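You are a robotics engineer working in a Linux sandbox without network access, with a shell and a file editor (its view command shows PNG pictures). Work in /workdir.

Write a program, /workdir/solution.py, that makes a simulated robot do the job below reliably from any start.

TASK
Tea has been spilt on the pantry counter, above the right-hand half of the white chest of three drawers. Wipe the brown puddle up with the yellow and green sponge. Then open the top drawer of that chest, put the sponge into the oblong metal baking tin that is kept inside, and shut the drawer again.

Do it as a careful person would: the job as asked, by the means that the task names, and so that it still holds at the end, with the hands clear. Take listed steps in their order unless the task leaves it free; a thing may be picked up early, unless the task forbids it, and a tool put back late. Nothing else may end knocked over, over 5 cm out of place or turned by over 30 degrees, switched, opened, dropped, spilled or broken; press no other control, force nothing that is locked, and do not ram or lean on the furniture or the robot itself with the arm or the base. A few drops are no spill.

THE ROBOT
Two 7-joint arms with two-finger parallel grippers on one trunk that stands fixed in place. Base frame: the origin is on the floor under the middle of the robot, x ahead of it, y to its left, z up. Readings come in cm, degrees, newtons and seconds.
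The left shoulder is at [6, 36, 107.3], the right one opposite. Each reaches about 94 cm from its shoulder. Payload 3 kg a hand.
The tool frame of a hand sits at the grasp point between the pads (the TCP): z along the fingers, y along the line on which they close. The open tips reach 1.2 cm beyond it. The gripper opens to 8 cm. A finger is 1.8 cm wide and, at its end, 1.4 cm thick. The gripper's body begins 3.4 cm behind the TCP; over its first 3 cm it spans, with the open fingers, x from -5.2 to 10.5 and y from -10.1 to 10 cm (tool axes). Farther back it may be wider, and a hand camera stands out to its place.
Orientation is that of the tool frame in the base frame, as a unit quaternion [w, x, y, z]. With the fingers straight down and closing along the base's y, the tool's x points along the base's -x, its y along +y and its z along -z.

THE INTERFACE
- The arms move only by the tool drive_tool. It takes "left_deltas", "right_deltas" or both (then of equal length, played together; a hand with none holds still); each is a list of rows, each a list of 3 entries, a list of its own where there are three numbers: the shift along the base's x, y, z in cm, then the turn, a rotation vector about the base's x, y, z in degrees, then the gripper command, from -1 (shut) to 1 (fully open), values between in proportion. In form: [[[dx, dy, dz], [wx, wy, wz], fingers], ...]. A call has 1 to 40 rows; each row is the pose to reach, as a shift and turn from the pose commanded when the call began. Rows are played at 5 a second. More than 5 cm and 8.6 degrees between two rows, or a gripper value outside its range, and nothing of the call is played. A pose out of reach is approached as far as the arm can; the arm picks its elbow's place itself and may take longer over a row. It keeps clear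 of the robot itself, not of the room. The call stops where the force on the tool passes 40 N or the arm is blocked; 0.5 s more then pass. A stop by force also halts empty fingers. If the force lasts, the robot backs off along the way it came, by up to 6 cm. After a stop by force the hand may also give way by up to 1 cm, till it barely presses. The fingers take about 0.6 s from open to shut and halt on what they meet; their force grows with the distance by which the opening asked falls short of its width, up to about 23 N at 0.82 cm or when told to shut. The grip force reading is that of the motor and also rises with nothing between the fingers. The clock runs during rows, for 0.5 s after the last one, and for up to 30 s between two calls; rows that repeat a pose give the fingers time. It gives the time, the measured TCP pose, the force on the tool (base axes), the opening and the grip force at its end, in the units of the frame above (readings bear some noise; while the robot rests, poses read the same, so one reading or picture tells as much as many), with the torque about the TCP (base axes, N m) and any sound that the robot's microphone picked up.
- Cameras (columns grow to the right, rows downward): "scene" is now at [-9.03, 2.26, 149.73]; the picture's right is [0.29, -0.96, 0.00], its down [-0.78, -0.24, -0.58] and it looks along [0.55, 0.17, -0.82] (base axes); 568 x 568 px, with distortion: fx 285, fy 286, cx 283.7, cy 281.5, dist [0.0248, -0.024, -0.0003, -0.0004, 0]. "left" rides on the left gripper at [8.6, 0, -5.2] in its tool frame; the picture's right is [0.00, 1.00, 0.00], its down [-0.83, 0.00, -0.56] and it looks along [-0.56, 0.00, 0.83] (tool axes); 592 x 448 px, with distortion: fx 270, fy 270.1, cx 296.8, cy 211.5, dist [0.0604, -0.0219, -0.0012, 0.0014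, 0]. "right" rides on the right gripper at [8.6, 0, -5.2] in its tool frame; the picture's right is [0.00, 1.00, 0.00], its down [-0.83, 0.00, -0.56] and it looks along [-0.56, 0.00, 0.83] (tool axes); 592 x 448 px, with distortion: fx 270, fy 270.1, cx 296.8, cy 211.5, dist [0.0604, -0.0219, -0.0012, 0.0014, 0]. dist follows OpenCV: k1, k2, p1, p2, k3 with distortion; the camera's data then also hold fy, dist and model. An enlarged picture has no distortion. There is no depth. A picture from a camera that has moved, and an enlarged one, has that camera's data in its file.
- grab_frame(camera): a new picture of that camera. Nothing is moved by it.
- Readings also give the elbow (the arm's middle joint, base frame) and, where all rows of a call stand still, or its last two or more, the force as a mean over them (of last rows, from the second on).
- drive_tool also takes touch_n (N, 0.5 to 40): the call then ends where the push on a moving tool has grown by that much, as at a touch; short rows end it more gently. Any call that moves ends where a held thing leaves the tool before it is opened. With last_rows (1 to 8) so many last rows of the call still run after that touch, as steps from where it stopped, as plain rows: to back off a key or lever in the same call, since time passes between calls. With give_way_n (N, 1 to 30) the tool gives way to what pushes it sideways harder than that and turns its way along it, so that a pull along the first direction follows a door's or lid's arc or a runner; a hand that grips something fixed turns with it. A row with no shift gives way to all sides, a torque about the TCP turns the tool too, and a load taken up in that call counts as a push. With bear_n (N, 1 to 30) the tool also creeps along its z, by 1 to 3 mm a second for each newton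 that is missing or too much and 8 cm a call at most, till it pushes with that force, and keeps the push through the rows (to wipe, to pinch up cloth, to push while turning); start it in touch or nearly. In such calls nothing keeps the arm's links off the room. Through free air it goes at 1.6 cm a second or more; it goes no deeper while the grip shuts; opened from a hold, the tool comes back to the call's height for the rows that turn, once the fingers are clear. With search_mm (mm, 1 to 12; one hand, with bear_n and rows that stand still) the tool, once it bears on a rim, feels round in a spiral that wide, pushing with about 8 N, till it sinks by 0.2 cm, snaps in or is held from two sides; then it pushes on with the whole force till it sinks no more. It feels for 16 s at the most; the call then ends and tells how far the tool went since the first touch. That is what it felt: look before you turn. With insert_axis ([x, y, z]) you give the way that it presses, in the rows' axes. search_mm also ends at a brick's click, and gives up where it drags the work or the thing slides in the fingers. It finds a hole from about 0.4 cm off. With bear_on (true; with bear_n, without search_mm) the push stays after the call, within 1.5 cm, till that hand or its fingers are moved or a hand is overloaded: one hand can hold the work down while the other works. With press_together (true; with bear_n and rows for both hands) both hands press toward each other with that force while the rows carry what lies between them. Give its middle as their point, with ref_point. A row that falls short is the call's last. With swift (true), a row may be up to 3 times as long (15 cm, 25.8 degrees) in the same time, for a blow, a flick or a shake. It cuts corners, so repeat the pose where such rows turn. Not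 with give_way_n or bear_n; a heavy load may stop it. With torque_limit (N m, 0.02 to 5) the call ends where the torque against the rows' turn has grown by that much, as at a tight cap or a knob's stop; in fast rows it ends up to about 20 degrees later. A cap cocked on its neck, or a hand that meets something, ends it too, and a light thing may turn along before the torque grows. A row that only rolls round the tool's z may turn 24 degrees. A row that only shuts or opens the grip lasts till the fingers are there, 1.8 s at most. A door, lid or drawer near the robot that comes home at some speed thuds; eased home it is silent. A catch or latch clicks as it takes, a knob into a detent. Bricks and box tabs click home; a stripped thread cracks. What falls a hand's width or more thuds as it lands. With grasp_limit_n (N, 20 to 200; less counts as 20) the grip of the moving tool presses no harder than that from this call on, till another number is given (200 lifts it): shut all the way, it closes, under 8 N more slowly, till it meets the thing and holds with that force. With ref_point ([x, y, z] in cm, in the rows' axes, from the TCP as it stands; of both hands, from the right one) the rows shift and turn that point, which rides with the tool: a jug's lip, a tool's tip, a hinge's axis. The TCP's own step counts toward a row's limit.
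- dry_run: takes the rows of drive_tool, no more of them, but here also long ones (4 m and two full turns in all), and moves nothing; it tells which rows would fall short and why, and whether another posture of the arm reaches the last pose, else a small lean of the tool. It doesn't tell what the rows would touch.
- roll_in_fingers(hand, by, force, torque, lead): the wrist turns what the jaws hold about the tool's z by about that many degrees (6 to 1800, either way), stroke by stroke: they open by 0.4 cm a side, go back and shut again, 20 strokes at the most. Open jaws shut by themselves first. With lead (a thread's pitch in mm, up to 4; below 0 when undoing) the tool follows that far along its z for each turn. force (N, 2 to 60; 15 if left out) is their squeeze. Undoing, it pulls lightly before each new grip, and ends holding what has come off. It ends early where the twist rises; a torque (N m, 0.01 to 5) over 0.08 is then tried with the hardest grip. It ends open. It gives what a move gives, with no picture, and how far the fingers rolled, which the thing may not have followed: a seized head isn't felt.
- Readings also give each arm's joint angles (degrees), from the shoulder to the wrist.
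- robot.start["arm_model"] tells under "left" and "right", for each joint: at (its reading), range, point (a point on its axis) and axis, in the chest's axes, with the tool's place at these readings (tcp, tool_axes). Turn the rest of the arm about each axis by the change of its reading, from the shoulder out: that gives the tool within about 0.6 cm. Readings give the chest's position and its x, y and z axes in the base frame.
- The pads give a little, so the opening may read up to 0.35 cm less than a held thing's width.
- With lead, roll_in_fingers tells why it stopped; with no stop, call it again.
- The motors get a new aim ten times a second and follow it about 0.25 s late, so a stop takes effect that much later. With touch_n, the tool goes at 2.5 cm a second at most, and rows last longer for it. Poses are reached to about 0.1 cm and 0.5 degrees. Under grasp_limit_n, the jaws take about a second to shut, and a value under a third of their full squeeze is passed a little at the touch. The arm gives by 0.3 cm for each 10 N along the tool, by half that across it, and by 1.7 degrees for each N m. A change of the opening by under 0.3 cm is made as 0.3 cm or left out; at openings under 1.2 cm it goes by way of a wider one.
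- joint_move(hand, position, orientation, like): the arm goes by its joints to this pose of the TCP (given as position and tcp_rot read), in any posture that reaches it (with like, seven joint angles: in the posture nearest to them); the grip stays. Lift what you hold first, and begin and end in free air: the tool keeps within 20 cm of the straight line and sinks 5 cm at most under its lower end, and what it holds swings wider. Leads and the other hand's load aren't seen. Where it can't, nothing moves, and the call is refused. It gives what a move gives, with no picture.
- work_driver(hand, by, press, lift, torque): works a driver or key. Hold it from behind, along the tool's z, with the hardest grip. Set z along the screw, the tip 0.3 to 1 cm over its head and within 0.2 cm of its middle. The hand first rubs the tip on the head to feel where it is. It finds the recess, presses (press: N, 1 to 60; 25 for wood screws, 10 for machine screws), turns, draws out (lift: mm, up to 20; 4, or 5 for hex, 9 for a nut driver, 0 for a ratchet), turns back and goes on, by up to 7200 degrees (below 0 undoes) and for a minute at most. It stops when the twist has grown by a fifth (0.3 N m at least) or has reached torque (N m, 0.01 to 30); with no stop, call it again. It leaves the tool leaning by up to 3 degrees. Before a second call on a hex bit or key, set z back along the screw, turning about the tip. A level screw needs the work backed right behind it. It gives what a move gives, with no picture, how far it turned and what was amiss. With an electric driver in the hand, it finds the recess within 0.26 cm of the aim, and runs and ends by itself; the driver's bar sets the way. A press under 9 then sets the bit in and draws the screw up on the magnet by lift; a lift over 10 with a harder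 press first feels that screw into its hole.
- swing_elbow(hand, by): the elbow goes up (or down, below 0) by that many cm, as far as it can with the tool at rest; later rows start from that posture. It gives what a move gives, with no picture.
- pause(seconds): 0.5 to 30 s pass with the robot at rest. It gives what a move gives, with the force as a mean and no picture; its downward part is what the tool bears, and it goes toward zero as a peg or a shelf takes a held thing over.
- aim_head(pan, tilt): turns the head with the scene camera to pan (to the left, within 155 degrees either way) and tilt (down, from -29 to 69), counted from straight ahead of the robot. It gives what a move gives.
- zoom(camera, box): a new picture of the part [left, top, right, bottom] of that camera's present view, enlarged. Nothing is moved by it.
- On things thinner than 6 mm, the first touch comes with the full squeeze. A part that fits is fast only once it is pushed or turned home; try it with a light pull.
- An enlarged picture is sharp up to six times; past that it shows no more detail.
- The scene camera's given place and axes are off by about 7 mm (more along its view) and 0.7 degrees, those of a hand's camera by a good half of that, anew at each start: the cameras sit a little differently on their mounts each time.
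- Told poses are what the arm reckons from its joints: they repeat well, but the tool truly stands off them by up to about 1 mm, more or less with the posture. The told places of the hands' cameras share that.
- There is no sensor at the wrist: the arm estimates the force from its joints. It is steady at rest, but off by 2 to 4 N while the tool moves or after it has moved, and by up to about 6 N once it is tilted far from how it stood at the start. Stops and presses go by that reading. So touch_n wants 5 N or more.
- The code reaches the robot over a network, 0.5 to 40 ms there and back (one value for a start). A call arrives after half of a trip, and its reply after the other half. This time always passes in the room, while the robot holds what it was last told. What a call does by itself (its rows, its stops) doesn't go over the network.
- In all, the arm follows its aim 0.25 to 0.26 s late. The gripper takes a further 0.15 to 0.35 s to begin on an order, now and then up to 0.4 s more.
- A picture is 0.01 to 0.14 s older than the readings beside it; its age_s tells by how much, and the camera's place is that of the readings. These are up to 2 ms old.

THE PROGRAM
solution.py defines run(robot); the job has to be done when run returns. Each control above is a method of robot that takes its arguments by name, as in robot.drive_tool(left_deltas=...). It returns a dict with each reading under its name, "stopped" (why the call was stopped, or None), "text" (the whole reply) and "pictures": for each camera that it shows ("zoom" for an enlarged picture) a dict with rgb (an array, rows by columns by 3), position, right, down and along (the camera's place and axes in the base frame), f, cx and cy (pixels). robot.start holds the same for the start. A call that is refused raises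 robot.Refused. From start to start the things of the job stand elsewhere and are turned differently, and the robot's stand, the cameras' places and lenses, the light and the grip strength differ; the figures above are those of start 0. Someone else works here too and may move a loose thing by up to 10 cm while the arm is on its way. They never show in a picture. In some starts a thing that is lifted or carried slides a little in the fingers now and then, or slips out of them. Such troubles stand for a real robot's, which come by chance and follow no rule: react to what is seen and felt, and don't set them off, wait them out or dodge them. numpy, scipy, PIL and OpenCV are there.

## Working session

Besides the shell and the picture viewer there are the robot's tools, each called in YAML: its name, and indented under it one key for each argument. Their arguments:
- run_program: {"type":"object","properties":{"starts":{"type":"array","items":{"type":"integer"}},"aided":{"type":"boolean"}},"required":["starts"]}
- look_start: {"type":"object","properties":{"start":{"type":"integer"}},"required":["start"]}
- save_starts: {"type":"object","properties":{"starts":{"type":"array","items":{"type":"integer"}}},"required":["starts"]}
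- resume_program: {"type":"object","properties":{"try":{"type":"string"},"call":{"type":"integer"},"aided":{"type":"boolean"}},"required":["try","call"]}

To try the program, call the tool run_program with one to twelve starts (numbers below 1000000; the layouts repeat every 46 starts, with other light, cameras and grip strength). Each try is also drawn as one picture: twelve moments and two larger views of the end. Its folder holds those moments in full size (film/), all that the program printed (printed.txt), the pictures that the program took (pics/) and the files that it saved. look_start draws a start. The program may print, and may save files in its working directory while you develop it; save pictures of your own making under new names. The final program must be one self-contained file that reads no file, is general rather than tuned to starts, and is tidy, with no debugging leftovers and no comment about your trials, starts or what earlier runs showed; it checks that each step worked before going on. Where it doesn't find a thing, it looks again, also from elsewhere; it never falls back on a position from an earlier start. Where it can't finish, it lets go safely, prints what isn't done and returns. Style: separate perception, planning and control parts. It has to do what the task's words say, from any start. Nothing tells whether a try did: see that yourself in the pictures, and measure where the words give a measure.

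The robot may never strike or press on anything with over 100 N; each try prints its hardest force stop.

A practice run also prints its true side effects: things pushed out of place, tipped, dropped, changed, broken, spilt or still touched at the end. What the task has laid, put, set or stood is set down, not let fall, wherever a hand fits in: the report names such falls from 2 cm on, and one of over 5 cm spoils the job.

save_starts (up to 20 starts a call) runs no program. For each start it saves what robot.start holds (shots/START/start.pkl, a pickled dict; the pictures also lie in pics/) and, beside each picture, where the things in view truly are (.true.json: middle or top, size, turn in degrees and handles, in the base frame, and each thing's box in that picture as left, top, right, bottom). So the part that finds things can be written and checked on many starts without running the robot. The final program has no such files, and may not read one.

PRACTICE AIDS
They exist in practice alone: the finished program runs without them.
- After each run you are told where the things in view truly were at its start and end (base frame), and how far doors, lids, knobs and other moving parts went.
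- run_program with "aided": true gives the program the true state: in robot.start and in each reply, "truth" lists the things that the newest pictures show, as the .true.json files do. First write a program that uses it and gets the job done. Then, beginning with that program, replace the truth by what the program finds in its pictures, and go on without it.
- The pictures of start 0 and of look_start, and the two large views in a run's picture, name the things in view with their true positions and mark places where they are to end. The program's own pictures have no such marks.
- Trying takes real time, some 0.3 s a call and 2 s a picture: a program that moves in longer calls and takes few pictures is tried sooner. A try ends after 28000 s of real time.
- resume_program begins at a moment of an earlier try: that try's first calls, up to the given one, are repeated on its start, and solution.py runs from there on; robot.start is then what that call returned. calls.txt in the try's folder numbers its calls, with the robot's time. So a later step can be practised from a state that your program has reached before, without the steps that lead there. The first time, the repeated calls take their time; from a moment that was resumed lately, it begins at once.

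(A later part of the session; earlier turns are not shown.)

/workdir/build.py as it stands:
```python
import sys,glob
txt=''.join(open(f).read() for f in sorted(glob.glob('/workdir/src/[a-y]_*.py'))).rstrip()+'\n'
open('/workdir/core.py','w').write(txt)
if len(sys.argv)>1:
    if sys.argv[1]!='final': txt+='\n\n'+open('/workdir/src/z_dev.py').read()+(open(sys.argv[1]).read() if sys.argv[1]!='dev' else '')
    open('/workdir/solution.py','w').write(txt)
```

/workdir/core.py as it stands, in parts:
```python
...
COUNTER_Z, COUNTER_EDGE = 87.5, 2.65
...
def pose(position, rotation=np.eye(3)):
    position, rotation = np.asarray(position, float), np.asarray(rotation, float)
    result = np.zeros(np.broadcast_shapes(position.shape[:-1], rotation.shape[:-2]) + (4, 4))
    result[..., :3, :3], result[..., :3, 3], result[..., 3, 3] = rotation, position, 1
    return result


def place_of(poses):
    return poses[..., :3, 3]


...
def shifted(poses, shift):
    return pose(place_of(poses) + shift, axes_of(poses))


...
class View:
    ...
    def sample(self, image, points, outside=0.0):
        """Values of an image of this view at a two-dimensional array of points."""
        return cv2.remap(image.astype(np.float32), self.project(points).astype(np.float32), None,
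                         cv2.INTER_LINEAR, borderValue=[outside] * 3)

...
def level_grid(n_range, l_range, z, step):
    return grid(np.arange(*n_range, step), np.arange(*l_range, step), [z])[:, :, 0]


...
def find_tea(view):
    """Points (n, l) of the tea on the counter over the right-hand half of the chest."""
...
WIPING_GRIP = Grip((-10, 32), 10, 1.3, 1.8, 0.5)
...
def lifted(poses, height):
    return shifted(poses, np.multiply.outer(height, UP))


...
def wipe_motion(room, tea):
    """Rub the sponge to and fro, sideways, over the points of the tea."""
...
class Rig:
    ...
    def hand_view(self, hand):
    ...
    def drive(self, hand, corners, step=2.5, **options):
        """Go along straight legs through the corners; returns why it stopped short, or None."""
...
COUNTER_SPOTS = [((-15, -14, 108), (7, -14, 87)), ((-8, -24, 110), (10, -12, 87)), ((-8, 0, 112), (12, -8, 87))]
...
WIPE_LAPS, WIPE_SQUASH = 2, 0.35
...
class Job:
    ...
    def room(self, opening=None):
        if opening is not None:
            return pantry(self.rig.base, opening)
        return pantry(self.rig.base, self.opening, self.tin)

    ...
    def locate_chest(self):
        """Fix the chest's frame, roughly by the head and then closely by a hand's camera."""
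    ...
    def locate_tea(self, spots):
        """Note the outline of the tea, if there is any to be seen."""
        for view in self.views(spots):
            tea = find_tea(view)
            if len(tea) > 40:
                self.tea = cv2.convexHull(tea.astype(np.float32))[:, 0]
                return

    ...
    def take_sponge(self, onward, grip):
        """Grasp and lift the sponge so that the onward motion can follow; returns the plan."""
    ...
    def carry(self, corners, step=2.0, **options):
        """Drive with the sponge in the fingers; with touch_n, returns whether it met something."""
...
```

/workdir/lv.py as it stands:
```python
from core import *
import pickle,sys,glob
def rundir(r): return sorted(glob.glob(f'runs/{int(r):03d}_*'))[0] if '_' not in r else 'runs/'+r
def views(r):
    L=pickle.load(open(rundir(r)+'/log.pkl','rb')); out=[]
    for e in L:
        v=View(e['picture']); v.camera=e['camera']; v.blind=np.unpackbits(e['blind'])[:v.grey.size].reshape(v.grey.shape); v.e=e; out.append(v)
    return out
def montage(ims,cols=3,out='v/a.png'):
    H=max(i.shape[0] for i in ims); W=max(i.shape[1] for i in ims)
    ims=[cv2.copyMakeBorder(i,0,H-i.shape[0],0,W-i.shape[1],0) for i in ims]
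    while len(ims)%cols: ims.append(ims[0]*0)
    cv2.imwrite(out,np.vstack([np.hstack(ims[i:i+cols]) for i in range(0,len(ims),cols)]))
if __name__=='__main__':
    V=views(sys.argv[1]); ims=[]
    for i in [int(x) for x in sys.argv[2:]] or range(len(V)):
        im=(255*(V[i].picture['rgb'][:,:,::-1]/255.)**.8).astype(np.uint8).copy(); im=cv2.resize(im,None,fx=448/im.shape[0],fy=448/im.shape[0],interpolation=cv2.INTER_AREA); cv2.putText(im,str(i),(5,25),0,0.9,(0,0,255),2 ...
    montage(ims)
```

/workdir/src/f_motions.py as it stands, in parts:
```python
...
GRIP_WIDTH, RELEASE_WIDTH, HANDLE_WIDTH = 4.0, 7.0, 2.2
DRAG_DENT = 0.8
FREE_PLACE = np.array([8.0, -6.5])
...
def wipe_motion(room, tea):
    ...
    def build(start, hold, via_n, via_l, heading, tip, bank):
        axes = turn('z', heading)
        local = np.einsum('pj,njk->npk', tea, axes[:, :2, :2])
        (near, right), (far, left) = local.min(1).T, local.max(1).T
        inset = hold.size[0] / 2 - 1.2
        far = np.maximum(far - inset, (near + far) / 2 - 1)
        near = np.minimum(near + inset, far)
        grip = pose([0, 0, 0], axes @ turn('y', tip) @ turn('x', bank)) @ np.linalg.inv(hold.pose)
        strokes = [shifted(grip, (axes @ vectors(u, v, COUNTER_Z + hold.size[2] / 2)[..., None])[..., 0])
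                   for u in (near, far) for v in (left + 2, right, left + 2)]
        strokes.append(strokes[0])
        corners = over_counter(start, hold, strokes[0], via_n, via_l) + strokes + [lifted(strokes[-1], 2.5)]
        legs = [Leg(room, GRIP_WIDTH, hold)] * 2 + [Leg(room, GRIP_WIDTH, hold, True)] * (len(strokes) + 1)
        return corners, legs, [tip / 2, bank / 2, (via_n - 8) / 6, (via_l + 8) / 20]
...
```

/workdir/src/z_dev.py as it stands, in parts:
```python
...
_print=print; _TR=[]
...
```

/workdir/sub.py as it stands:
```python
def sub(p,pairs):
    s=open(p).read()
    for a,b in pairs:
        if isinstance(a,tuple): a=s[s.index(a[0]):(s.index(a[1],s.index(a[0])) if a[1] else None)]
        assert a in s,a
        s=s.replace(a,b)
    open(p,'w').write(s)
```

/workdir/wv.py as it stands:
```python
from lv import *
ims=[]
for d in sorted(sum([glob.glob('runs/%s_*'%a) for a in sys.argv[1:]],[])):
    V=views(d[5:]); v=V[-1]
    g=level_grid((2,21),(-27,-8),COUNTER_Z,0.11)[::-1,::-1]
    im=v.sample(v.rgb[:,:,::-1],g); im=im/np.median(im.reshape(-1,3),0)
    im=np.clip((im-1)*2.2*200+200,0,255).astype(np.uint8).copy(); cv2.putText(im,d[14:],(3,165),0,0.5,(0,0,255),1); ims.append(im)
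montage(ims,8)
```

```bash
cd /workdir && export OMP_NUM_THREADS=1 && grep -n -B8 -A8 "40 N\|passed\|too high\|overload" runs/032_start146/trace.txt | cut -c1-230 | head -60; echo; grep -n "stopped" runs/032_start146/trace.txt | cut -c1-250; echo; sed -n '/pull_handle/,/opening/p' runs/032_start611/trace.txt | cut -c1-220| head -30; python3 wv.py 032
```

```text
51-  #43 follow left [[-52, -48, 31, 137, 22, 86, -31]]
52-  #47 follow right [[15, 64, 6, 87, 141, 50, -76]]
53-  #48 111s r (-4.9 -20.5 71.3|0.97 0.05 -0.23|-87) w2.2/0.0 F[-1, 0, 2] q[14, 64, 7, 86, 142, 49, -76]  
54-  #49 113s r (-2.4 -20.4 70.8|0.97 0.05 -0.23|-87) w2.2/0.1 F[-1, 0, 4] q[16, 68, 7, 79, 141, 46, -74] {'touch_n': 8} 
55-  #50 116s r (1.1 -20.3 70.0|0.97 0.06 -0.23|-86) w2.2/0.1 F[-2, 1, 4] q[19, 75, 6, 67, 139, 42, -70] {'touch_n': 6} stopped in row 14 (right hand): the force on the tool changed by as mu
56-  #51 117s r (1.0 -20.3 70.0|0.97 0.06 -0.23|-86) w2.2/0.0 F[0, -1, 3] q[19, 75, 6, 67, 139, 42, -70]  
57-  #52 119s r (1.0 -20.3 70.0|0.97 0.06 -0.23|-86) w1.8/0.0 F[0, -1, 3] q[19, 75, 6, 67, 139, 42, -70] {'give_way_n': 5} 
58-  #53 121s r (1.0 -20.3 70.0|0.97 0.06 -0.23|-86) w1.2/0.0 F[0, -1, 3] q[19, 75, 6, 67, 139, 42, -70] {'give_way_n': 5} 
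59:  #54 122s r (1.2 -20.3 70.0|0.97 0.06 -0.23|-86) w0.0/32.7 F[1, -1, 2] q[19, 75, 6, 66, 139, 41, -70] {'give_way_n': 5} stopped in row 1 (right hand): the force on the tool passed its limit 
60-  #55 134s r (-27.4 -20.3 70.0|0.97 0.06 -0.23|-86) w0.0/33.5 F[9, -2, -1] q[0, 50, 3, 126, 133, 73, -88] {'touch_n': 34} 
61-  #56 135s r (-27.8 -20.3 70.0|0.97 0.06 -0.22|-86) w0.0/33.4 F[9, 0, 0] q[0, 50, 3, 127, 133, 74, -88] {'touch_n': 10} 
62:  #57 136s r (-28.0 -20.2 69.4|0.97 0.06 -0.24|-87) w1.4/0.0 F[-7, 4, 5] q[0, 51, 3, 126, 134, 73, -88]  stopped in row 1 (right hand): the force on the tool passed its limit 
63-  #58 138s r (-31.7 -20.5 70.8|0.97 0.05 -0.24|-87) w2.2/0.1 F[-2, -1, 2] q[-2, 48, 1, 132, 130, 76, -90]  
64-plan right views 0.9 in 0s (-15.1 -20.1 95.7|-0.13 -0.00 -0.99|1) (-15.1 -20.1 95.7|-0.13 -0.00 -0.99|1)
65-  #62 follow right [[67, 21, -65, 166, 59, 51, -58], [73, 54, -69, 91, 46, 77, -49]]
66-  #63 149s r (-15.2 -20.1 95.7|-0.12 -0.00 -0.99|1) w8.0/0.1 F[-2, 1, 0] q[72, 50, -65, 91, 42, 75, -47]  
67-  view 8 #64 right views
68-  opening 29.30000000000003
69-  view 9 #65 right views
70-  tin (-4.30 -21.70 61.40 yaw 90.5)

41:  #35 88s l (6.8 -6.6 90.5|0.53 -0.00 -0.85|0) w3.2/9.0 F[0, -2, 2] q[-101, -66, 112, 99, 42, 42, 50] {'touch_n': 5} stopped in row 6 (left hand): the force on the tool changed by as much
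55:  #50 116s r (1.1 -20.3 70.0|0.97 0.06 -0.23|-86) w2.2/0.1 F[-2, 1, 4] q[19, 75, 6, 67, 139, 42, -70] {'touch_n': 6} stopped in row 14 (right hand): the force on the tool changed by as mu
59:  #54 122s r (1.2 -20.3 70.0|0.97 0.06 -0.23|-86) w0.0/32.7 F[1, -1, 2] q[19, 75, 6, 66, 139, 41, -70] {'give_way_n': 5} stopped in row 1 (right hand): the force on the tool passed its limit 
62:  #57 136s r (-28.0 -20.2 69.4|0.97 0.06 -0.24|-87) w1.4/0.0 F[-7, 4, 5] q[0, 51, 3, 126, 134, 73, -88]  stopped in row 1 (right hand): the force on the tool passed its limit 

plan left pull_handle 0.6 in 1s (-4.9 -19.9 71.4|0.97 -0.08 -0.24|-94) (0.9 -20.4 70.0|0.97 -0.08 -0.24|-94) (-21.6 -20.4 70.0|0.97 -0.08 -0.24|-94) (-25.4 -20.1 70.9|0.97 -0.08 -0.24|-94)
  #40 follow left [[55, 32, -20, 101, -36, 60, 67], [64, 72, -28, 82, -63, 57, 55]]
  #41 94s l (-4.9 -19.9 71.4|0.97 -0.08 -0.24|-94) w2.2/0.0 F[-1, 3, 4] q[64, 72, -28, 82, -64, 58, 55]  
  #42 95s l (-2.5 -20.1 70.8|0.97 -0.08 -0.24|-94) w2.2/0.1 F[0, 2, 2] q[62, 74, -28, 80, -65, 56, 55] {'touch_n': 8} 
  #43 99s l (0.8 -20.4 69.9|0.97 -0.08 -0.24|-95) w2.2/0.0 F[0, 3, 2] q[58, 76, -29, 77, -65, 54, 54] {'touch_n': 6} stopped in row 15 (left hand): the force on the tool changed by as muc
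  #44 99s l (0.8 -20.3 70.0|0.97 -0.08 -0.24|-95) w2.2/0.0 F[1, 2, 1] q[58, 76, -30, 77, -65, 54, 54]  
  #45 101s l (0.8 -20.4 70.0|0.97 -0.08 -0.24|-95) w1.8/0.1 F[1, 3, 1] q[58, 76, -30, 77, -65, 54, 54] {'give_way_n': 5} 
  #46 103s l (0.8 -20.4 70.0|0.97 -0.08 -0.24|-95) w1.3/0.1 F[1, 3, 1] q[58, 76, -30, 77, -65, 54, 54] {'give_way_n': 5} 
  #47 105s l (0.8 -20.4 70.0|0.97 -0.08 -0.24|-95) w1.0/36.5 F[1, 2, 1] q[59, 76, -30, 77, -66, 54, 54] {'give_way_n': 5} 
  #48 114s l (-21.2 -20.4 70.0|0.97 -0.08 -0.24|-94) w1.0/36.5 F[9, 1, 3] q[72, 75, -20, 73, -56, 73, 52] {'touch_n': 34} 
  #49 115s l (-21.7 -20.4 70.0|0.97 -0.08 -0.25|-94) w1.0/36.2 F[10, -1, 2] q[73, 75, -20, 73, -56, 73, 52] {'touch_n': 10} 
  #50 117s l (-21.7 -20.4 70.0|0.97 -0.08 -0.24|-94) w2.2/0.1 F[2, 2, 2] q[73, 75, -20, 73, -56, 73, 52]  
  #51 119s l (-26.2 -20.0 71.0|0.97 -0.09 -0.25|-95) w2.2/0.0 F[1, 3, 3] q[76, 74, -19, 72, -54, 76, 52]  
plan left views 0.4 in 0s (-15.2 -20.1 95.7|-0.13 0.00 -0.99|-1) (-15.2 -20.1 95.7|-0.13 0.00 -0.99|-1)
  #54 follow left [[75, 62, -18, 72, -34, 75, 58], [48, 29, -16, 96, 17, 59, 69]]
  #55 125s l (-15.1 -20.1 95.7|-0.13 0.00 -0.99|-1) w8.0/0.1 F[-1, 1, 1] q[46, 29, -13, 96, 16, 59, 70]  
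  view 8 #56 left views
  opening 22.600000000000023
```

View /workdir/v/a.png

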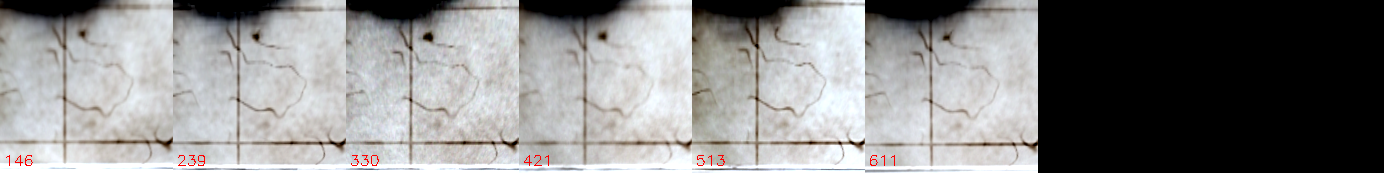

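```bash
cd /workdir && export OMP_NUM_THREADS=1 && cat wv.py; python3 - <<'E'
from lv import *
ims=[]
for r in '032_start330','032_start513','032_start239':
    V=[v for v in views(r) if v.e['hand'] and v.e['caller']=='views' and v.camera[0,3]>-18]
    after=[v for v in V if len(find_tea(v))<40]
    for v in V[1],after[0],after[-1]:
        g=level_grid((2,22),(-28,-6),COUNTER_Z,.05)[::-1,::-1]
        im=np.clip(v.sample(v.rgb,g)[...,::-1]*220,0,255).astype(np.uint8).copy(); cv2.putText(im,r[9:]+' #%d'%v.e['n'],(5,390),0,.7,(0,0,255),2); ims.append(im)
montage(ims)
E
grep -n "touch_n': 10" -A4 runs/032_start330/trace.txt | head -8 | cut -c1-200; grep -n "tea" runs/032_start330/trace.txt;  grep -n "take_sponge [0-9]" runs/032_start{330,513}/trace.txt | cut -c1-520
```

```text
from lv import *
ims=[]
for d in sorted(sum([glob.glob('runs/%s_*'%a) for a in sys.argv[1:]],[])):
    V=views(d[5:]); v=V[-1]
    g=level_grid((2,21),(-27,-8),COUNTER_Z,0.11)[::-1,::-1]
    im=v.sample(v.rgb[:,:,::-1],g); im=im/np.median(im.reshape(-1,3),0)
    im=np.clip((im-1)*2.2*200+200,0,255).astype(np.uint8).copy(); cv2.putText(im,d[14:],(3,165),0,0.5,(0,0,255),1); ims.append(im)
montage(ims,8)
34:  #30 64s l (8.5 -11.5 90.0|0.52 -0.12 -0.85|-6) w3.2/10.2 F[2, 1, 8] q[-108, -69, 115, 89, 47, 39, 42] {'touch_n': 10} 
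35-  #31 72s l (10.1 -20.4 89.8|0.52 -0.13 -0.84|-6) w3.2/9.5 F[3, -1, 5] q[-125, -79, 115, 56, 44, 52, 53]  
36-  #32 76s l (8.7 -11.4 89.7|0.52 -0.13 -0.84|-6) w3.3/10.0 F[6, -1, 7] q[-108, -69, 115, 90, 47, 38, 42]  
37-  #33 84s l (9.9 -20.5 89.7|0.52 -0.13 -0.84|-7) w3.2/9.6 F[3, -2, 6] q[-125, -80, 114, 55, 43, 52, 53]  
38-  #34 87s l (8.7 -11.3 89.7|0.52 -0.13 -0.84|-6) w3.3/9.4 F[7, -1, 6] q[-108, -69, 115, 90, 47, 38, 41]  
--
62:  #58 141s r (-27.7 -20.2 69.8|0.98 0.05 -0.22|-87) w0.0/31.4 F[14, 0, -6] q[-1, 51, 4, 127, 134, 74, -90] {'touch_n': 10} 
63-  #59 144s r (-27.9 -20.2 69.7|0.97 0.05 -0.22|-87) w2.1/0.0 F[-4, -1, -5] q[-1, 51, 4, 127, 134, 74, -90]  
17:  tea 50.9 cm2 (array([  5.4, -21.1]), array([ 15. , -14.2]))
49:  tea 0.0 cm2 
runs/032_start330/trace.txt:20:plan right take_sponge 46.3 in 13s (7.0 -4.3 96.9|0.24 0.14 -0.96|53) (7.0 -4.3 89.9|0.41 0.35 -0.84|53) (7.0 -4.3 93.5|0.41 0.35 -0.84|53) (5.1 -7.8 93.5|0.41 0.35 -0.84|53) (8.7 -11.4 91.8|0.56 -0.10 -0.82|-11) (8.7 -11.4 89.8|0.56 -0.10 -0.82|-11) (6.9 -20.8 89.8|0.56 -0.10 -0.82|-11) (8.7 -11.4 89.8|0.56 -0.10 -0.82|-11) (11.6 -12.0 89.8|0.56 -0.10 -0.82|-11)
runs/032_start330/trace.txt:21:plan left take_sponge 24.0 in 12s (7.0 -4.3 97.1|0.21 0.17 -0.96|53) (7.0 -4.3 90.1|0.37 0.38 -0.85|53) (7.0 -4.3 93.9|0.37 0.38 -0.85|53) (4.6 -6.0 93.9|0.37 0.38 -0.85|53) (8.4 -11.5 92.1|0.52 -0.13 -0.84|-6) (8.4 -11.5 90.1|0.52 -0.13 -0.84|-6) (7.1 -20.8 90.1|0.52 -0.13 -0.84|-6) (8.4 -11.5 90.1|0.52 -0.13 -0.84|-6) (11.4 -11.9 90.1|0.52 -0.13 -0.84|-6)
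runs/032_start330/trace.txt:78:plan right take_sponge 13.4 in 10s (4.3 -6.8 96.9|0.23 -0.00 -0.97|-0) (4.3 -6.8 89.9|0.23 -0.00 -0.97|-0) (4.3 -6.8 95.4|0.23 -0.00 -0.97|-0) (-8.4 -20.5 92.8|0.15 0.02 -0.99|-1) (-8.4 -20.5 72.0|0.15 0.02 -0.99|-1) (-7.1 -20.8 72.0|0.15 0.02 -0.99|-1) (-7.1 -20.8 65.2|0.15 0.02 -0.99|-1) (-7.1 -20.8 68.2|0.15 0.02 -0.99|-1) (-7.1 -20.8 72.0|0.15 0.02 -0.99|-1)
runs/032_start513/trace.txt:36:plan left take_sponge 6.7 in 4s (6.8 -6.2 96.8|0.26 -0.02 -0.97|-4) (6.8 -6.2 89.8|0.53 -0.04 -0.85|-4) (6.8 -6.2 93.5|0.53 -0.04 -0.85|-4) (7.4 -6.1 93.5|0.53 -0.04 -0.85|-4) (7.1 -12.3 91.9|0.51 0.04 -0.86|4) (7.1 -12.3 89.9|0.51 0.04 -0.86|4) (7.8 -21.7 89.9|0.51 0.04 -0.86|4) (7.1 -12.3 89.9|0.51 0.04 -0.86|4) (10.6 -12.1 89.9|0.51 0.04 -0.86|4)
runs/032_start513/trace.txt:89:plan left take_sponge 14.1 in 17s (6.5 -6.6 97.0|0.26 0.03 -0.97|-1) (6.5 -6.6 90.0|0.32 0.03 -0.95|-1) (6.5 -6.6 92.8|0.32 0.03 -0.95|-1) (-4.0 -17.9 92.4|0.31 0.03 -0.95|0) (-4.0 -17.9 71.3|0.31 0.03 -0.95|0) (0.4 -18.0 71.3|0.31 0.03 -0.95|0) (0.4 -18.0 65.5|0.31 0.03 -0.95|0) (0.4 -18.0 68.5|0.31 0.03 -0.95|0) (0.4 -18.0 71.3|0.31 0.03 -0.95|0)
```

View /workdir/v/a.png

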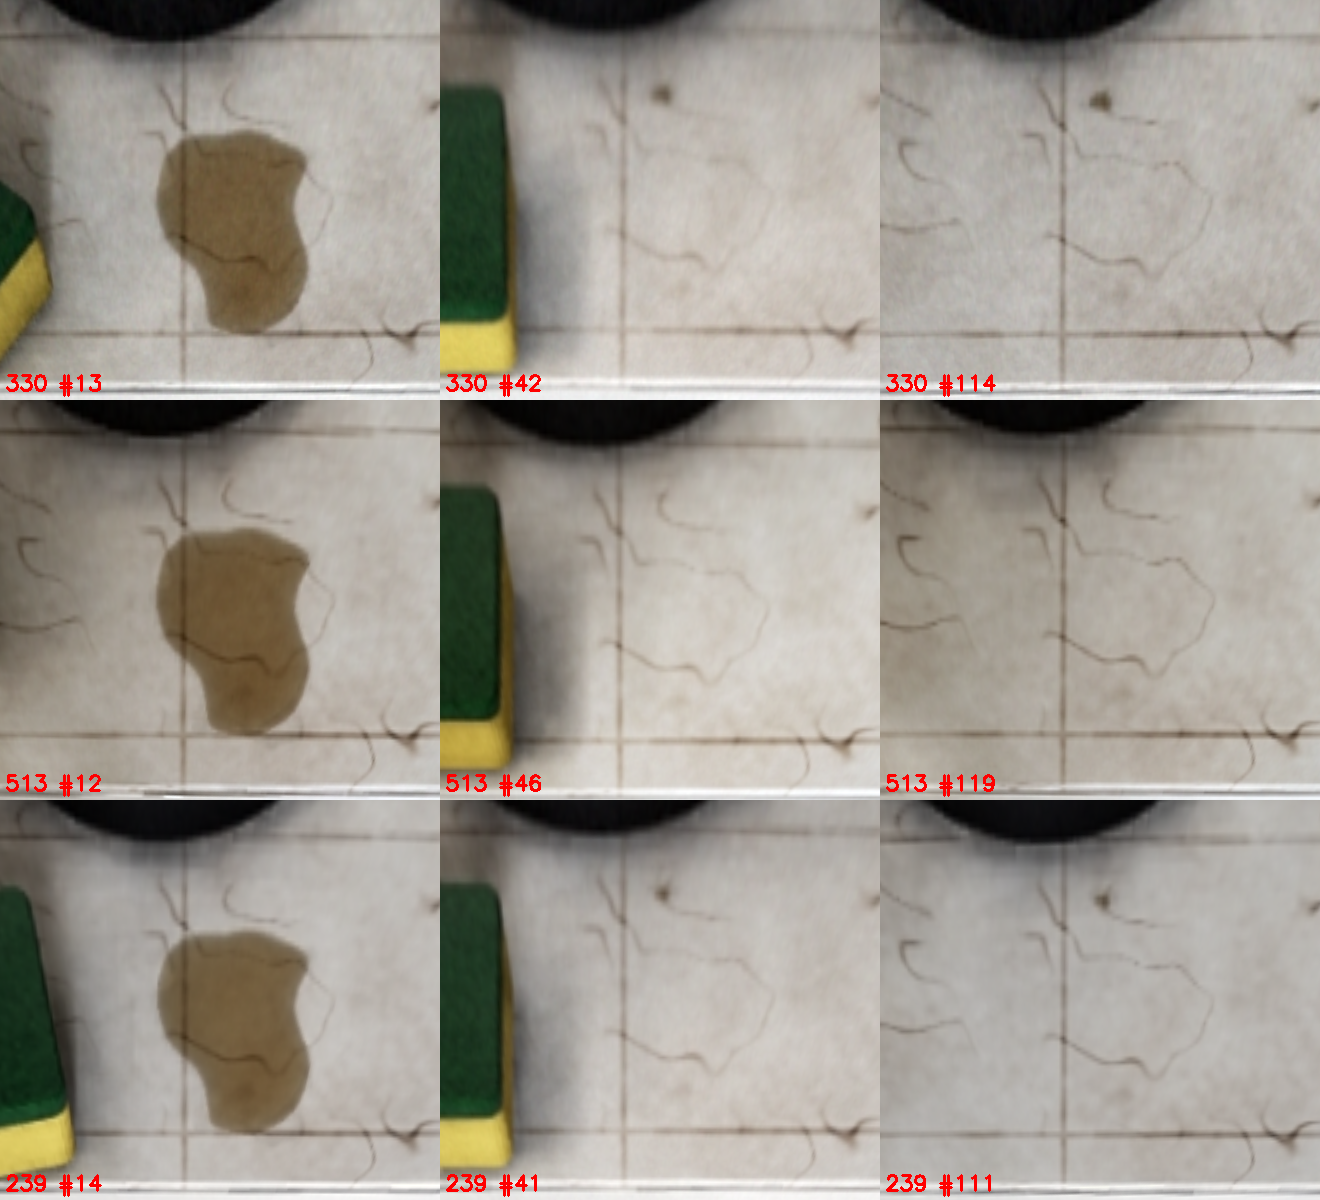

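```bash
cd /workdir && export OMP_NUM_THREADS=1 && cat > x7.py <<'E'
def experiment(robot):
    job=Job(robot); job.locate_chest(); rig=job.rig; job.locate_tea(COUNTER_SPOTS)
    plan=job.take_sponge(wipe_motion(job.room(),job.tea),WIPING_GRIP); h=plan.hand
    _,grasp,start,via,over,*lap,_=plan.corners; lap=lifted(np.array(lap),-WIPE_SQUASH)
    job.carry([via,over]); ims=[]
    def look(tag):
        rig.drive(h,[lifted(lap[0],2),shifted(lap[0],[-5,1,8])]); v=rig.hand_view(h)
        g=level_grid((2,22),(-28,-6),COUNTER_Z,.06)[::-1,::-1]; im=np.clip(v.sample(v.rgb,g)[...,::-1]*220,0,255).astype(np.uint8).copy(); cv2.putText(im,tag,(5,320),0,.7,(0,0,255),2); ims.append(im)
        rig.drive(h,[lifted(lap[0],2)])
    d=place_of(lap[3])-place_of(lap[0]); _print('Done',d.round(1),place_of(lap[3]@job.hold.pose[0]).round(1),place_of(lap[4]@job.hold.pose[0]).round(1)); u=d/np.linalg.norm(d)
    look('before')
    rig.drive(h,[lap[0]],.4); rig.drive(h,lap[:3],1); look('near')
    for extra in -1.5,-.7,0,.7,1.4,2.0:
        rig.drive(h,[lap[0]],.4); rig.drive(h,[*shifted(lap[3:6],extra*u),lap[0]],1); look('far %.1f'%extra)
    cv2.imwrite('w.png',np.vstack([np.hstack(ims[:4]),np.hstack(ims[4:])]))
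E
python3 build.py x7.py
```

```text
(no output)
```

run_program:
  starts: [611]
  aided: true

```text
start 611: the program ran to its end; ended at 127 s after 62 calls; force stops 0; side effects: spare sponge is still touched; picture: runs/033_start611/film.png
truly, at the start (base frame, cm): sponge middle [66.5, 25.5, 89.1]; top pantry drawer middle [67.5, 32.3, 67.0], slid to 0.0 (shut 0.0, open 29.6); loaf pan middle [94.3, 24.4, 64.4], turned -41.0 degrees; black tea box middle [50.8, 48.7, 90.3], turned -130.0 degrees; chai tea box middle [44.1, 55.4, 90.3], turned -136.0 degrees; wooden tray middle [56.0, 51.1, 90.4], turned -135.0 degrees; toaster browning dial middle [92.7, -20.0, 91.3], turned to 100.0 degrees (shut 0.0, open 250.0); microwave door middle [77.3, -41.2, 98.7], turned to 0.0 degrees (shut 0.0, open 95.0); toaster cancel button middle [95.4, -14.6, 91.3], slid to -0.0 (shut 0.0, open 0.2); lemon tea box middle [58.5, 56.4, 90.3], turned -133.0 degrees; mint tea box middle [51.8, 63.1, 90.3], turned -139.0 degrees; kettle switch middle [75.7, 34.2, 91.3], turned to 0.0 degrees (shut 0.0, open 14.0); rice cooker cook button middle [100.1, 12.2, 100.0], slid to -0.0 (shut 0.0, open 0.3); toaster lever middle [104.0, -21.5, 100.1], slid to -0.0 (shut 0.0, open 7.6); kettle lid middle [86.3, 31.0, 109.0], turned to -0.0 degrees (shut 0.0, open 82.0)
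truly, at the end (base frame, cm): sponge middle [70.7, 17.7, 90.5]; top pantry drawer middle [67.5, 32.3, 67.0], slid to 0.0 (shut 0.0, open 29.6); loaf pan middle [94.3, 24.4, 64.4], turned -41.0 degrees; kettle middle [84.3, 29.1, 98.9], turned -135.0 degrees; kettle base middle [86.5, 31.3, 88.6], turned -135.0 degrees; peppermint box middle [64.7, 28.9, 64.9], turned -45.0 degrees; garlic bulb middle [74.4, 26.7, 62.8], turned -41.0 degrees; kettle cord middle [87.9, 41.8, 89.7]; rice cooker cook button middle [100.1, 12.2, 100.0], slid to -0.0 (shut 0.0, open 0.3); peppermint box middle [70.4, 34.1, 64.9], turned -48.0 degrees; microwave timer dial middle [61.0, -54.8, 101.2], turned to 0.0 degrees (shut 0.0, open 180.0); rooibos box middle [58.2, 35.2, 64.9], turned -44.0 degrees; rice cooker stop button middle [103.8, 16.9, 100.0], slid to -0.0 (shut 0.0, open 0.3); peppermint box middle [75.8, 39.5, 64.9], turned -45.0 degrees; rooibos box middle [63.4, 40.7, 64.9], turned -46.0 degrees; wooden tray middle [56.0, 51.1, 90.4], turned -135.0 degrees
truly, parts that move: top pantry drawer slides from 0 (shut) to 296 (open) mm: 0 at the start, 0 to 0 on the way, 0 at the end; toaster browning dial turns from 0 (shut) to 250 (open) degrees: 100 at the start, 100 to 100 on the way, 100 at the end; microwave door turns from 0 (shut) to 95 (open) degrees: 0 at the start, 0 to 0 on the way, 0 at the end; toaster cancel button slides from 0 (shut) to 2 (open) mm: -0 at the start, -0 to -0 on the way, -0 at the end; kettle switch turns from 0 (shut) to 14 (open) degrees: 0 at the start, 0 to 0 on the way, 0 at the end; rice cooker cook button slides from 0 (shut) to 3 (open) mm: -0 at the start, -0 to -0 on the way, -0 at the end; toaster lever slides from 0 (shut) to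 76 (open) mm: -0 at the start, -0 to -0 on the way, -0 at the end; kettle lid turns from 0 (shut) to 82 (open) degrees: -0 at the start, -0 to -0 on the way, -0 at the end
Done [3.2 0.5 0. ] [ 11.  -12.3  88.7] [ 12.4 -21.4  88.7]
```

View /workdir/runs/033_start611/w.png

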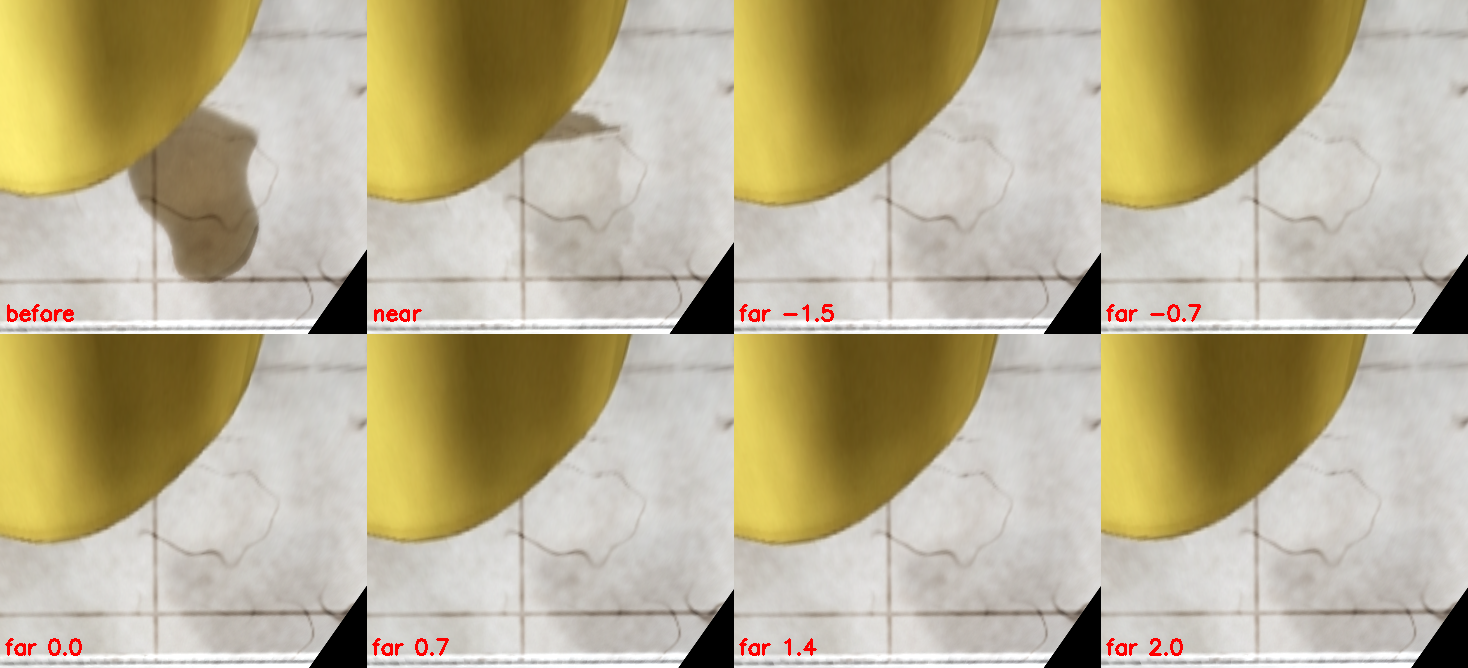

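```bash
cd /workdir && export OMP_NUM_THREADS=1 && sed -i 's/shifted(lap\[0\],\[-5,1,8\])/shifted(lap[0],[-3,2,7]),shifted(lap[0],[-1,10,8])/; s/        rig.drive(h,\[lifted(lap\[0\],2)\])/        rig.drive(h,[shifted(lap[0],[-3,2,7]),lifted(lap[0],2)])/' x7.py && python3 build.py x7.py
```

```text
(no output)
```

run_program:
  starts: [611]
  aided: true

```text
start 611: the program ran to its end; ended at 145 s after 62 calls; force stops 0; side effects: spare sponge is still touched; picture: runs/034_start611/film.png
truly, at the start (base frame, cm): sponge middle [66.5, 25.5, 89.1]; top pantry drawer middle [67.5, 32.3, 67.0], slid to 0.0 (shut 0.0, open 29.6); loaf pan middle [94.3, 24.4, 64.4], turned -41.0 degrees; black tea box middle [50.8, 48.7, 90.3], turned -130.0 degrees; chai tea box middle [44.1, 55.4, 90.3], turned -136.0 degrees; wooden tray middle [56.0, 51.1, 90.4], turned -135.0 degrees; toaster browning dial middle [92.7, -20.0, 91.3], turned to 100.0 degrees (shut 0.0, open 250.0); microwave door middle [77.3, -41.2, 98.7], turned to 0.0 degrees (shut 0.0, open 95.0); toaster cancel button middle [95.4, -14.6, 91.3], slid to -0.0 (shut 0.0, open 0.2); lemon tea box middle [58.5, 56.4, 90.3], turned -133.0 degrees; mint tea box middle [51.8, 63.1, 90.3], turned -139.0 degrees; kettle switch middle [75.7, 34.2, 91.3], turned to 0.0 degrees (shut 0.0, open 14.0); rice cooker cook button middle [100.1, 12.2, 100.0], slid to -0.0 (shut 0.0, open 0.3); toaster lever middle [104.0, -21.5, 100.1], slid to -0.0 (shut 0.0, open 7.6); kettle lid middle [86.3, 31.0, 109.0], turned to -0.0 degrees (shut 0.0, open 82.0)
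truly, at the end (base frame, cm): sponge middle [70.7, 17.7, 90.4]; top pantry drawer middle [67.5, 32.3, 67.0], slid to 0.0 (shut 0.0, open 29.6); loaf pan middle [94.3, 24.4, 64.4], turned -41.0 degrees; kettle middle [84.3, 29.1, 98.9], turned -135.0 degrees; kettle base middle [86.5, 31.3, 88.6], turned -135.0 degrees; garlic bulb middle [72.0, 20.5, 62.5], turned -56.0 degrees; peppermint box middle [64.7, 28.9, 64.9], turned -45.0 degrees; kettle cord middle [87.9, 41.8, 89.7]; peppermint box middle [70.4, 34.1, 64.9], turned -48.0 degrees; microwave timer dial middle [61.0, -54.8, 101.2], turned to 0.0 degrees (shut 0.0, open 180.0); rooibos box middle [58.2, 35.2, 64.9], turned -44.0 degrees; peppermint box middle [75.8, 39.5, 64.9], turned -45.0 degrees; rooibos box middle [63.4, 40.7, 64.9], turned -46.0 degrees; wooden tray middle [56.0, 51.1, 90.4], turned -135.0 degrees; microwave start button middle [60.3, -56.6, 94.9], slid to -0.0 (shut 0.0, open 0.3); black tea box middle [50.8, 48.7, 90.3], turned -130.0 degrees
truly, parts that move: top pantry drawer slides from 0 (shut) to 296 (open) mm: 0 at the start, 0 to 0 on the way, 0 at the end; toaster browning dial turns from 0 (shut) to 250 (open) degrees: 100 at the start, 100 to 100 on the way, 100 at the end; microwave door turns from 0 (shut) to 95 (open) degrees: 0 at the start, 0 to 0 on the way, 0 at the end; toaster cancel button slides from 0 (shut) to 2 (open) mm: -0 at the start, -0 to -0 on the way, -0 at the end; kettle switch turns from 0 (shut) to 14 (open) degrees: 0 at the start, 0 to 0 on the way, 0 at the end; rice cooker cook button slides from 0 (shut) to 3 (open) mm: -0 at the start, -0 to -0 on the way, -0 at the end; toaster lever slides from 0 (shut) to 76 (open) mm: -0 at the start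, -0 to -0 on the way, -0 at the end; kettle lid turns from 0 (shut) to 82 (open) degrees: -0 at the start, -0 to -0 on the way, -0 at the end
Done [3.2 0.5 0. ] [ 11.  -12.3  88.8] [ 12.4 -21.5  88.8]
```

View /workdir/runs/034_start611/w.png

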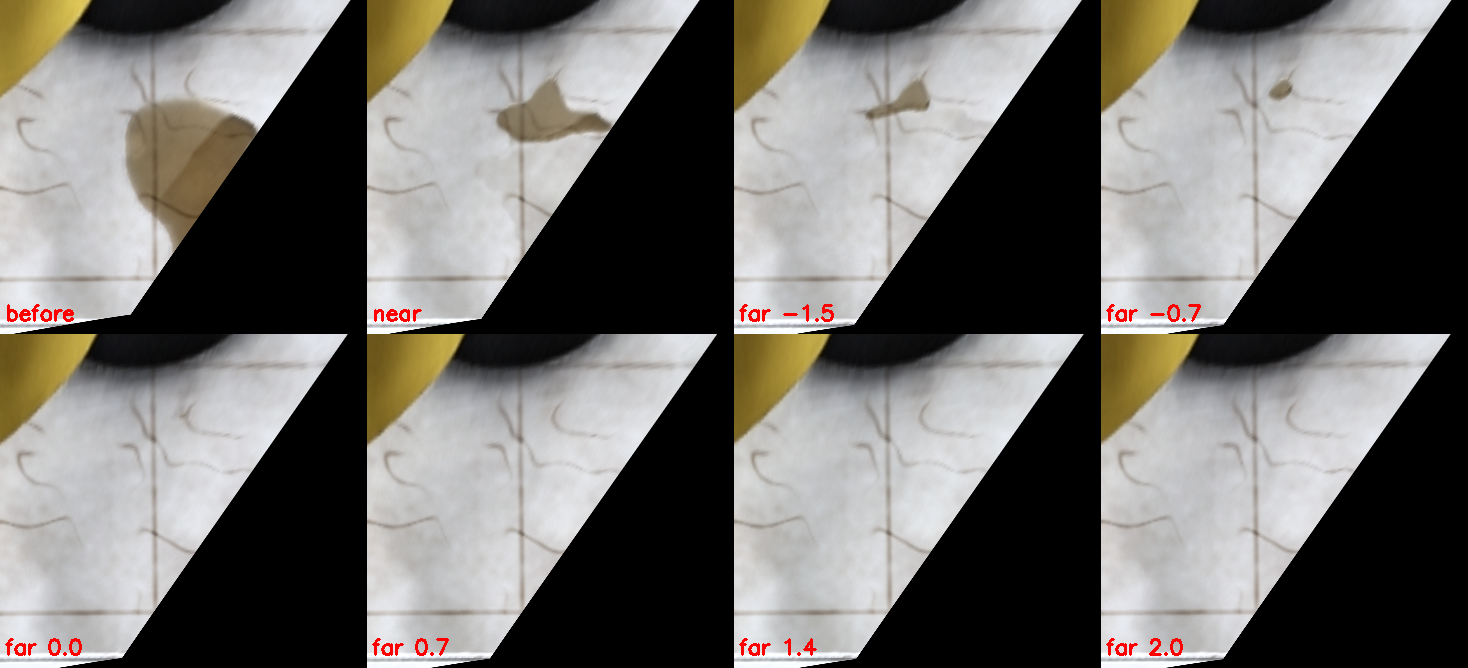

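```bash
cd /workdir && export OMP_NUM_THREADS=1 && python3 - <<'E'
from sub import sub
sub('src/f_motions.py',[("""                   for u in (near, far) for v in (left + 2, right, left + 2)]
        strokes.append(strokes[0])
""","""                   for u in ((near + far) / 2, far, near) for v in (left + 2, right, left + 2)]
        strokes.insert(0, strokes[-1])
"""),("inset = hold.size[0] / 2 - 1.2","inset = hold.size[0] / 2 - WIPE_OVERLAP"),("DRAG_DENT = 0.8","DRAG_DENT, WIPE_OVERLAP = 0.8, 1.4")])
E
python3 build.py dev; grep -n "give_way_n': 5" runs/0[23]*/trace.txt | grep -v "w1.8\|w1.7" | awk '{print $1,$(NF-22)}' >/dev/null; for f in runs/02[456]*/trace.txt runs/032*/trace.txt; do echo -n "${f:5:12} "; grep "give_way_n': 5" $f | head -3 | grep -o " [lr] ([^|]*\| w[0-9./]*\|stopped" | tr '\n' ' '; echo; done
```

```text
024_start17/  r (0.8 -20.3 70.2  w1.0/26.7 
024_start18/  r (1.2 -20.3 70.0  w0.0/29.3 
024_start21/  r (1.2 20.3 70.0  w1.1/34.7 stopped 
024_start22/  r (1.3 -20.2 70.0  w0.0/24.2 
024_start23/  r (0.7 -20.3 70.0  w1.1/22.0 
024_start5/t  r (0.7 -20.3 70.1  w1.0/26.8 
024_start65/  r (1.2 -20.1 69.9  w0.0/29.3 
024_start75/  l (0.8 -20.5 70.1  w1.1/43.3 
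025_start16/  r (0.7 -20.2 70.0  w1.7/0.0  r (0.7 -20.2 70.0  w1.3/0.1  r (0.8 -20.2 70.1  w1.1/24.2 
025_start25/  r (0.8 -20.4 70.0  w1.7/0.0  r (0.8 -20.4 70.0  w1.3/0.0  r (1.0 -20.3 69.9  w0.0/19.7 
025_start26/  l (0.6 -20.4 70.0  w1.8/0.0  l (0.7 -20.4 70.0  w1.3/0.2  l (0.7 -20.4 70.1  w1.1/30.6 
025_start27/  l (0.7 -20.4 70.0  w1.7/0.1  l (0.7 -20.4 70.0  w1.3/0.0  l (0.8 -20.4 70.0  w1.0/41.8 
025_start30/  l (0.7 -20.3 69.9  w1.7/0.0  l (0.8 -20.4 70.0  w1.3/1.8  l (0.8 -20.4 70.1  w1.0/45.3 
025_start31/  r (0.8 -20.3 70.0  w1.8/0.0  r (0.8 -20.3 70.0  w1.3/0.1  r (0.8 -20.3 70.0  w1.0/21.0 
025_start32/  l (1.0 -20.4 69.9  w1.8/0.0  l (1.0 -20.4 69.9  w1.3/0.0  l (1.1 -20.4 70.1  w1.0/34.2 
025_start33/  r (0.6 -20.3 70.1  w1.7/0.0  r (0.6 -20.3 70.1  w1.3/0.0  r (0.6 -20.3 70.1  w1.1/41.6 
026_start146 
026_start239 
026_start330 
026_start421  l (0.8 -20.4 70.0  w1.7/0.0  l (0.8 -20.4 70.0  w1.3/0.2  l (0.9 -20.4 70.1  w1.0/34.6 
026_start513  l (0.6 -20.3 70.1  w1.8/0.1  l (0.6 -20.3 70.1  w1.3/0.6  l (0.5 -20.3 70.0  w1.1/32.7 
026_start611  l (0.7 -20.4 70.0  w1.8/0.0  l (0.7 -20.4 70.0  w1.2/0.0  l (0.8 -20.4 70.1  w1.1/36.3 
032_start146  r (1.0 -20.3 70.0  w1.8/0.0  r (1.0 -20.3 70.0  w1.2/0.0  r (1.2 -20.3 70.0  w0.0/32.7 stopped 
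032_start239  r (1.1 -20.3 69.9  w1.8/0.0  r (1.1 -20.3 69.9  w1.3/0.1  r (1.3 -20.1 69.9  w0.0/23.2 
032_start330  r (1.1 -20.3 69.9  w1.8/0.0  r (1.1 -20.3 69.9  w1.3/0.4  r (1.3 -20.1 69.8  w0.0/31.5 
032_start421  l (0.8 -20.4 69.9  w1.7/0.1  l (0.8 -20.4 70.0  w1.4/1.5  l (0.9 -20.4 70.1  w1.0/35.0 
032_start513  l (0.6 -20.4 70.1  w1.7/0.2  l (0.6 -20.4 70.1  w1.3/0.5  l (0.5 -20.3 70.0  w1.1/33.1 
032_start611  l (0.8 -20.4 70.0  w1.8/0.1  l (0.8 -20.4 70.0  w1.3/0.1  l (0.8 -20.4 70.0  w1.0/36.5 
```

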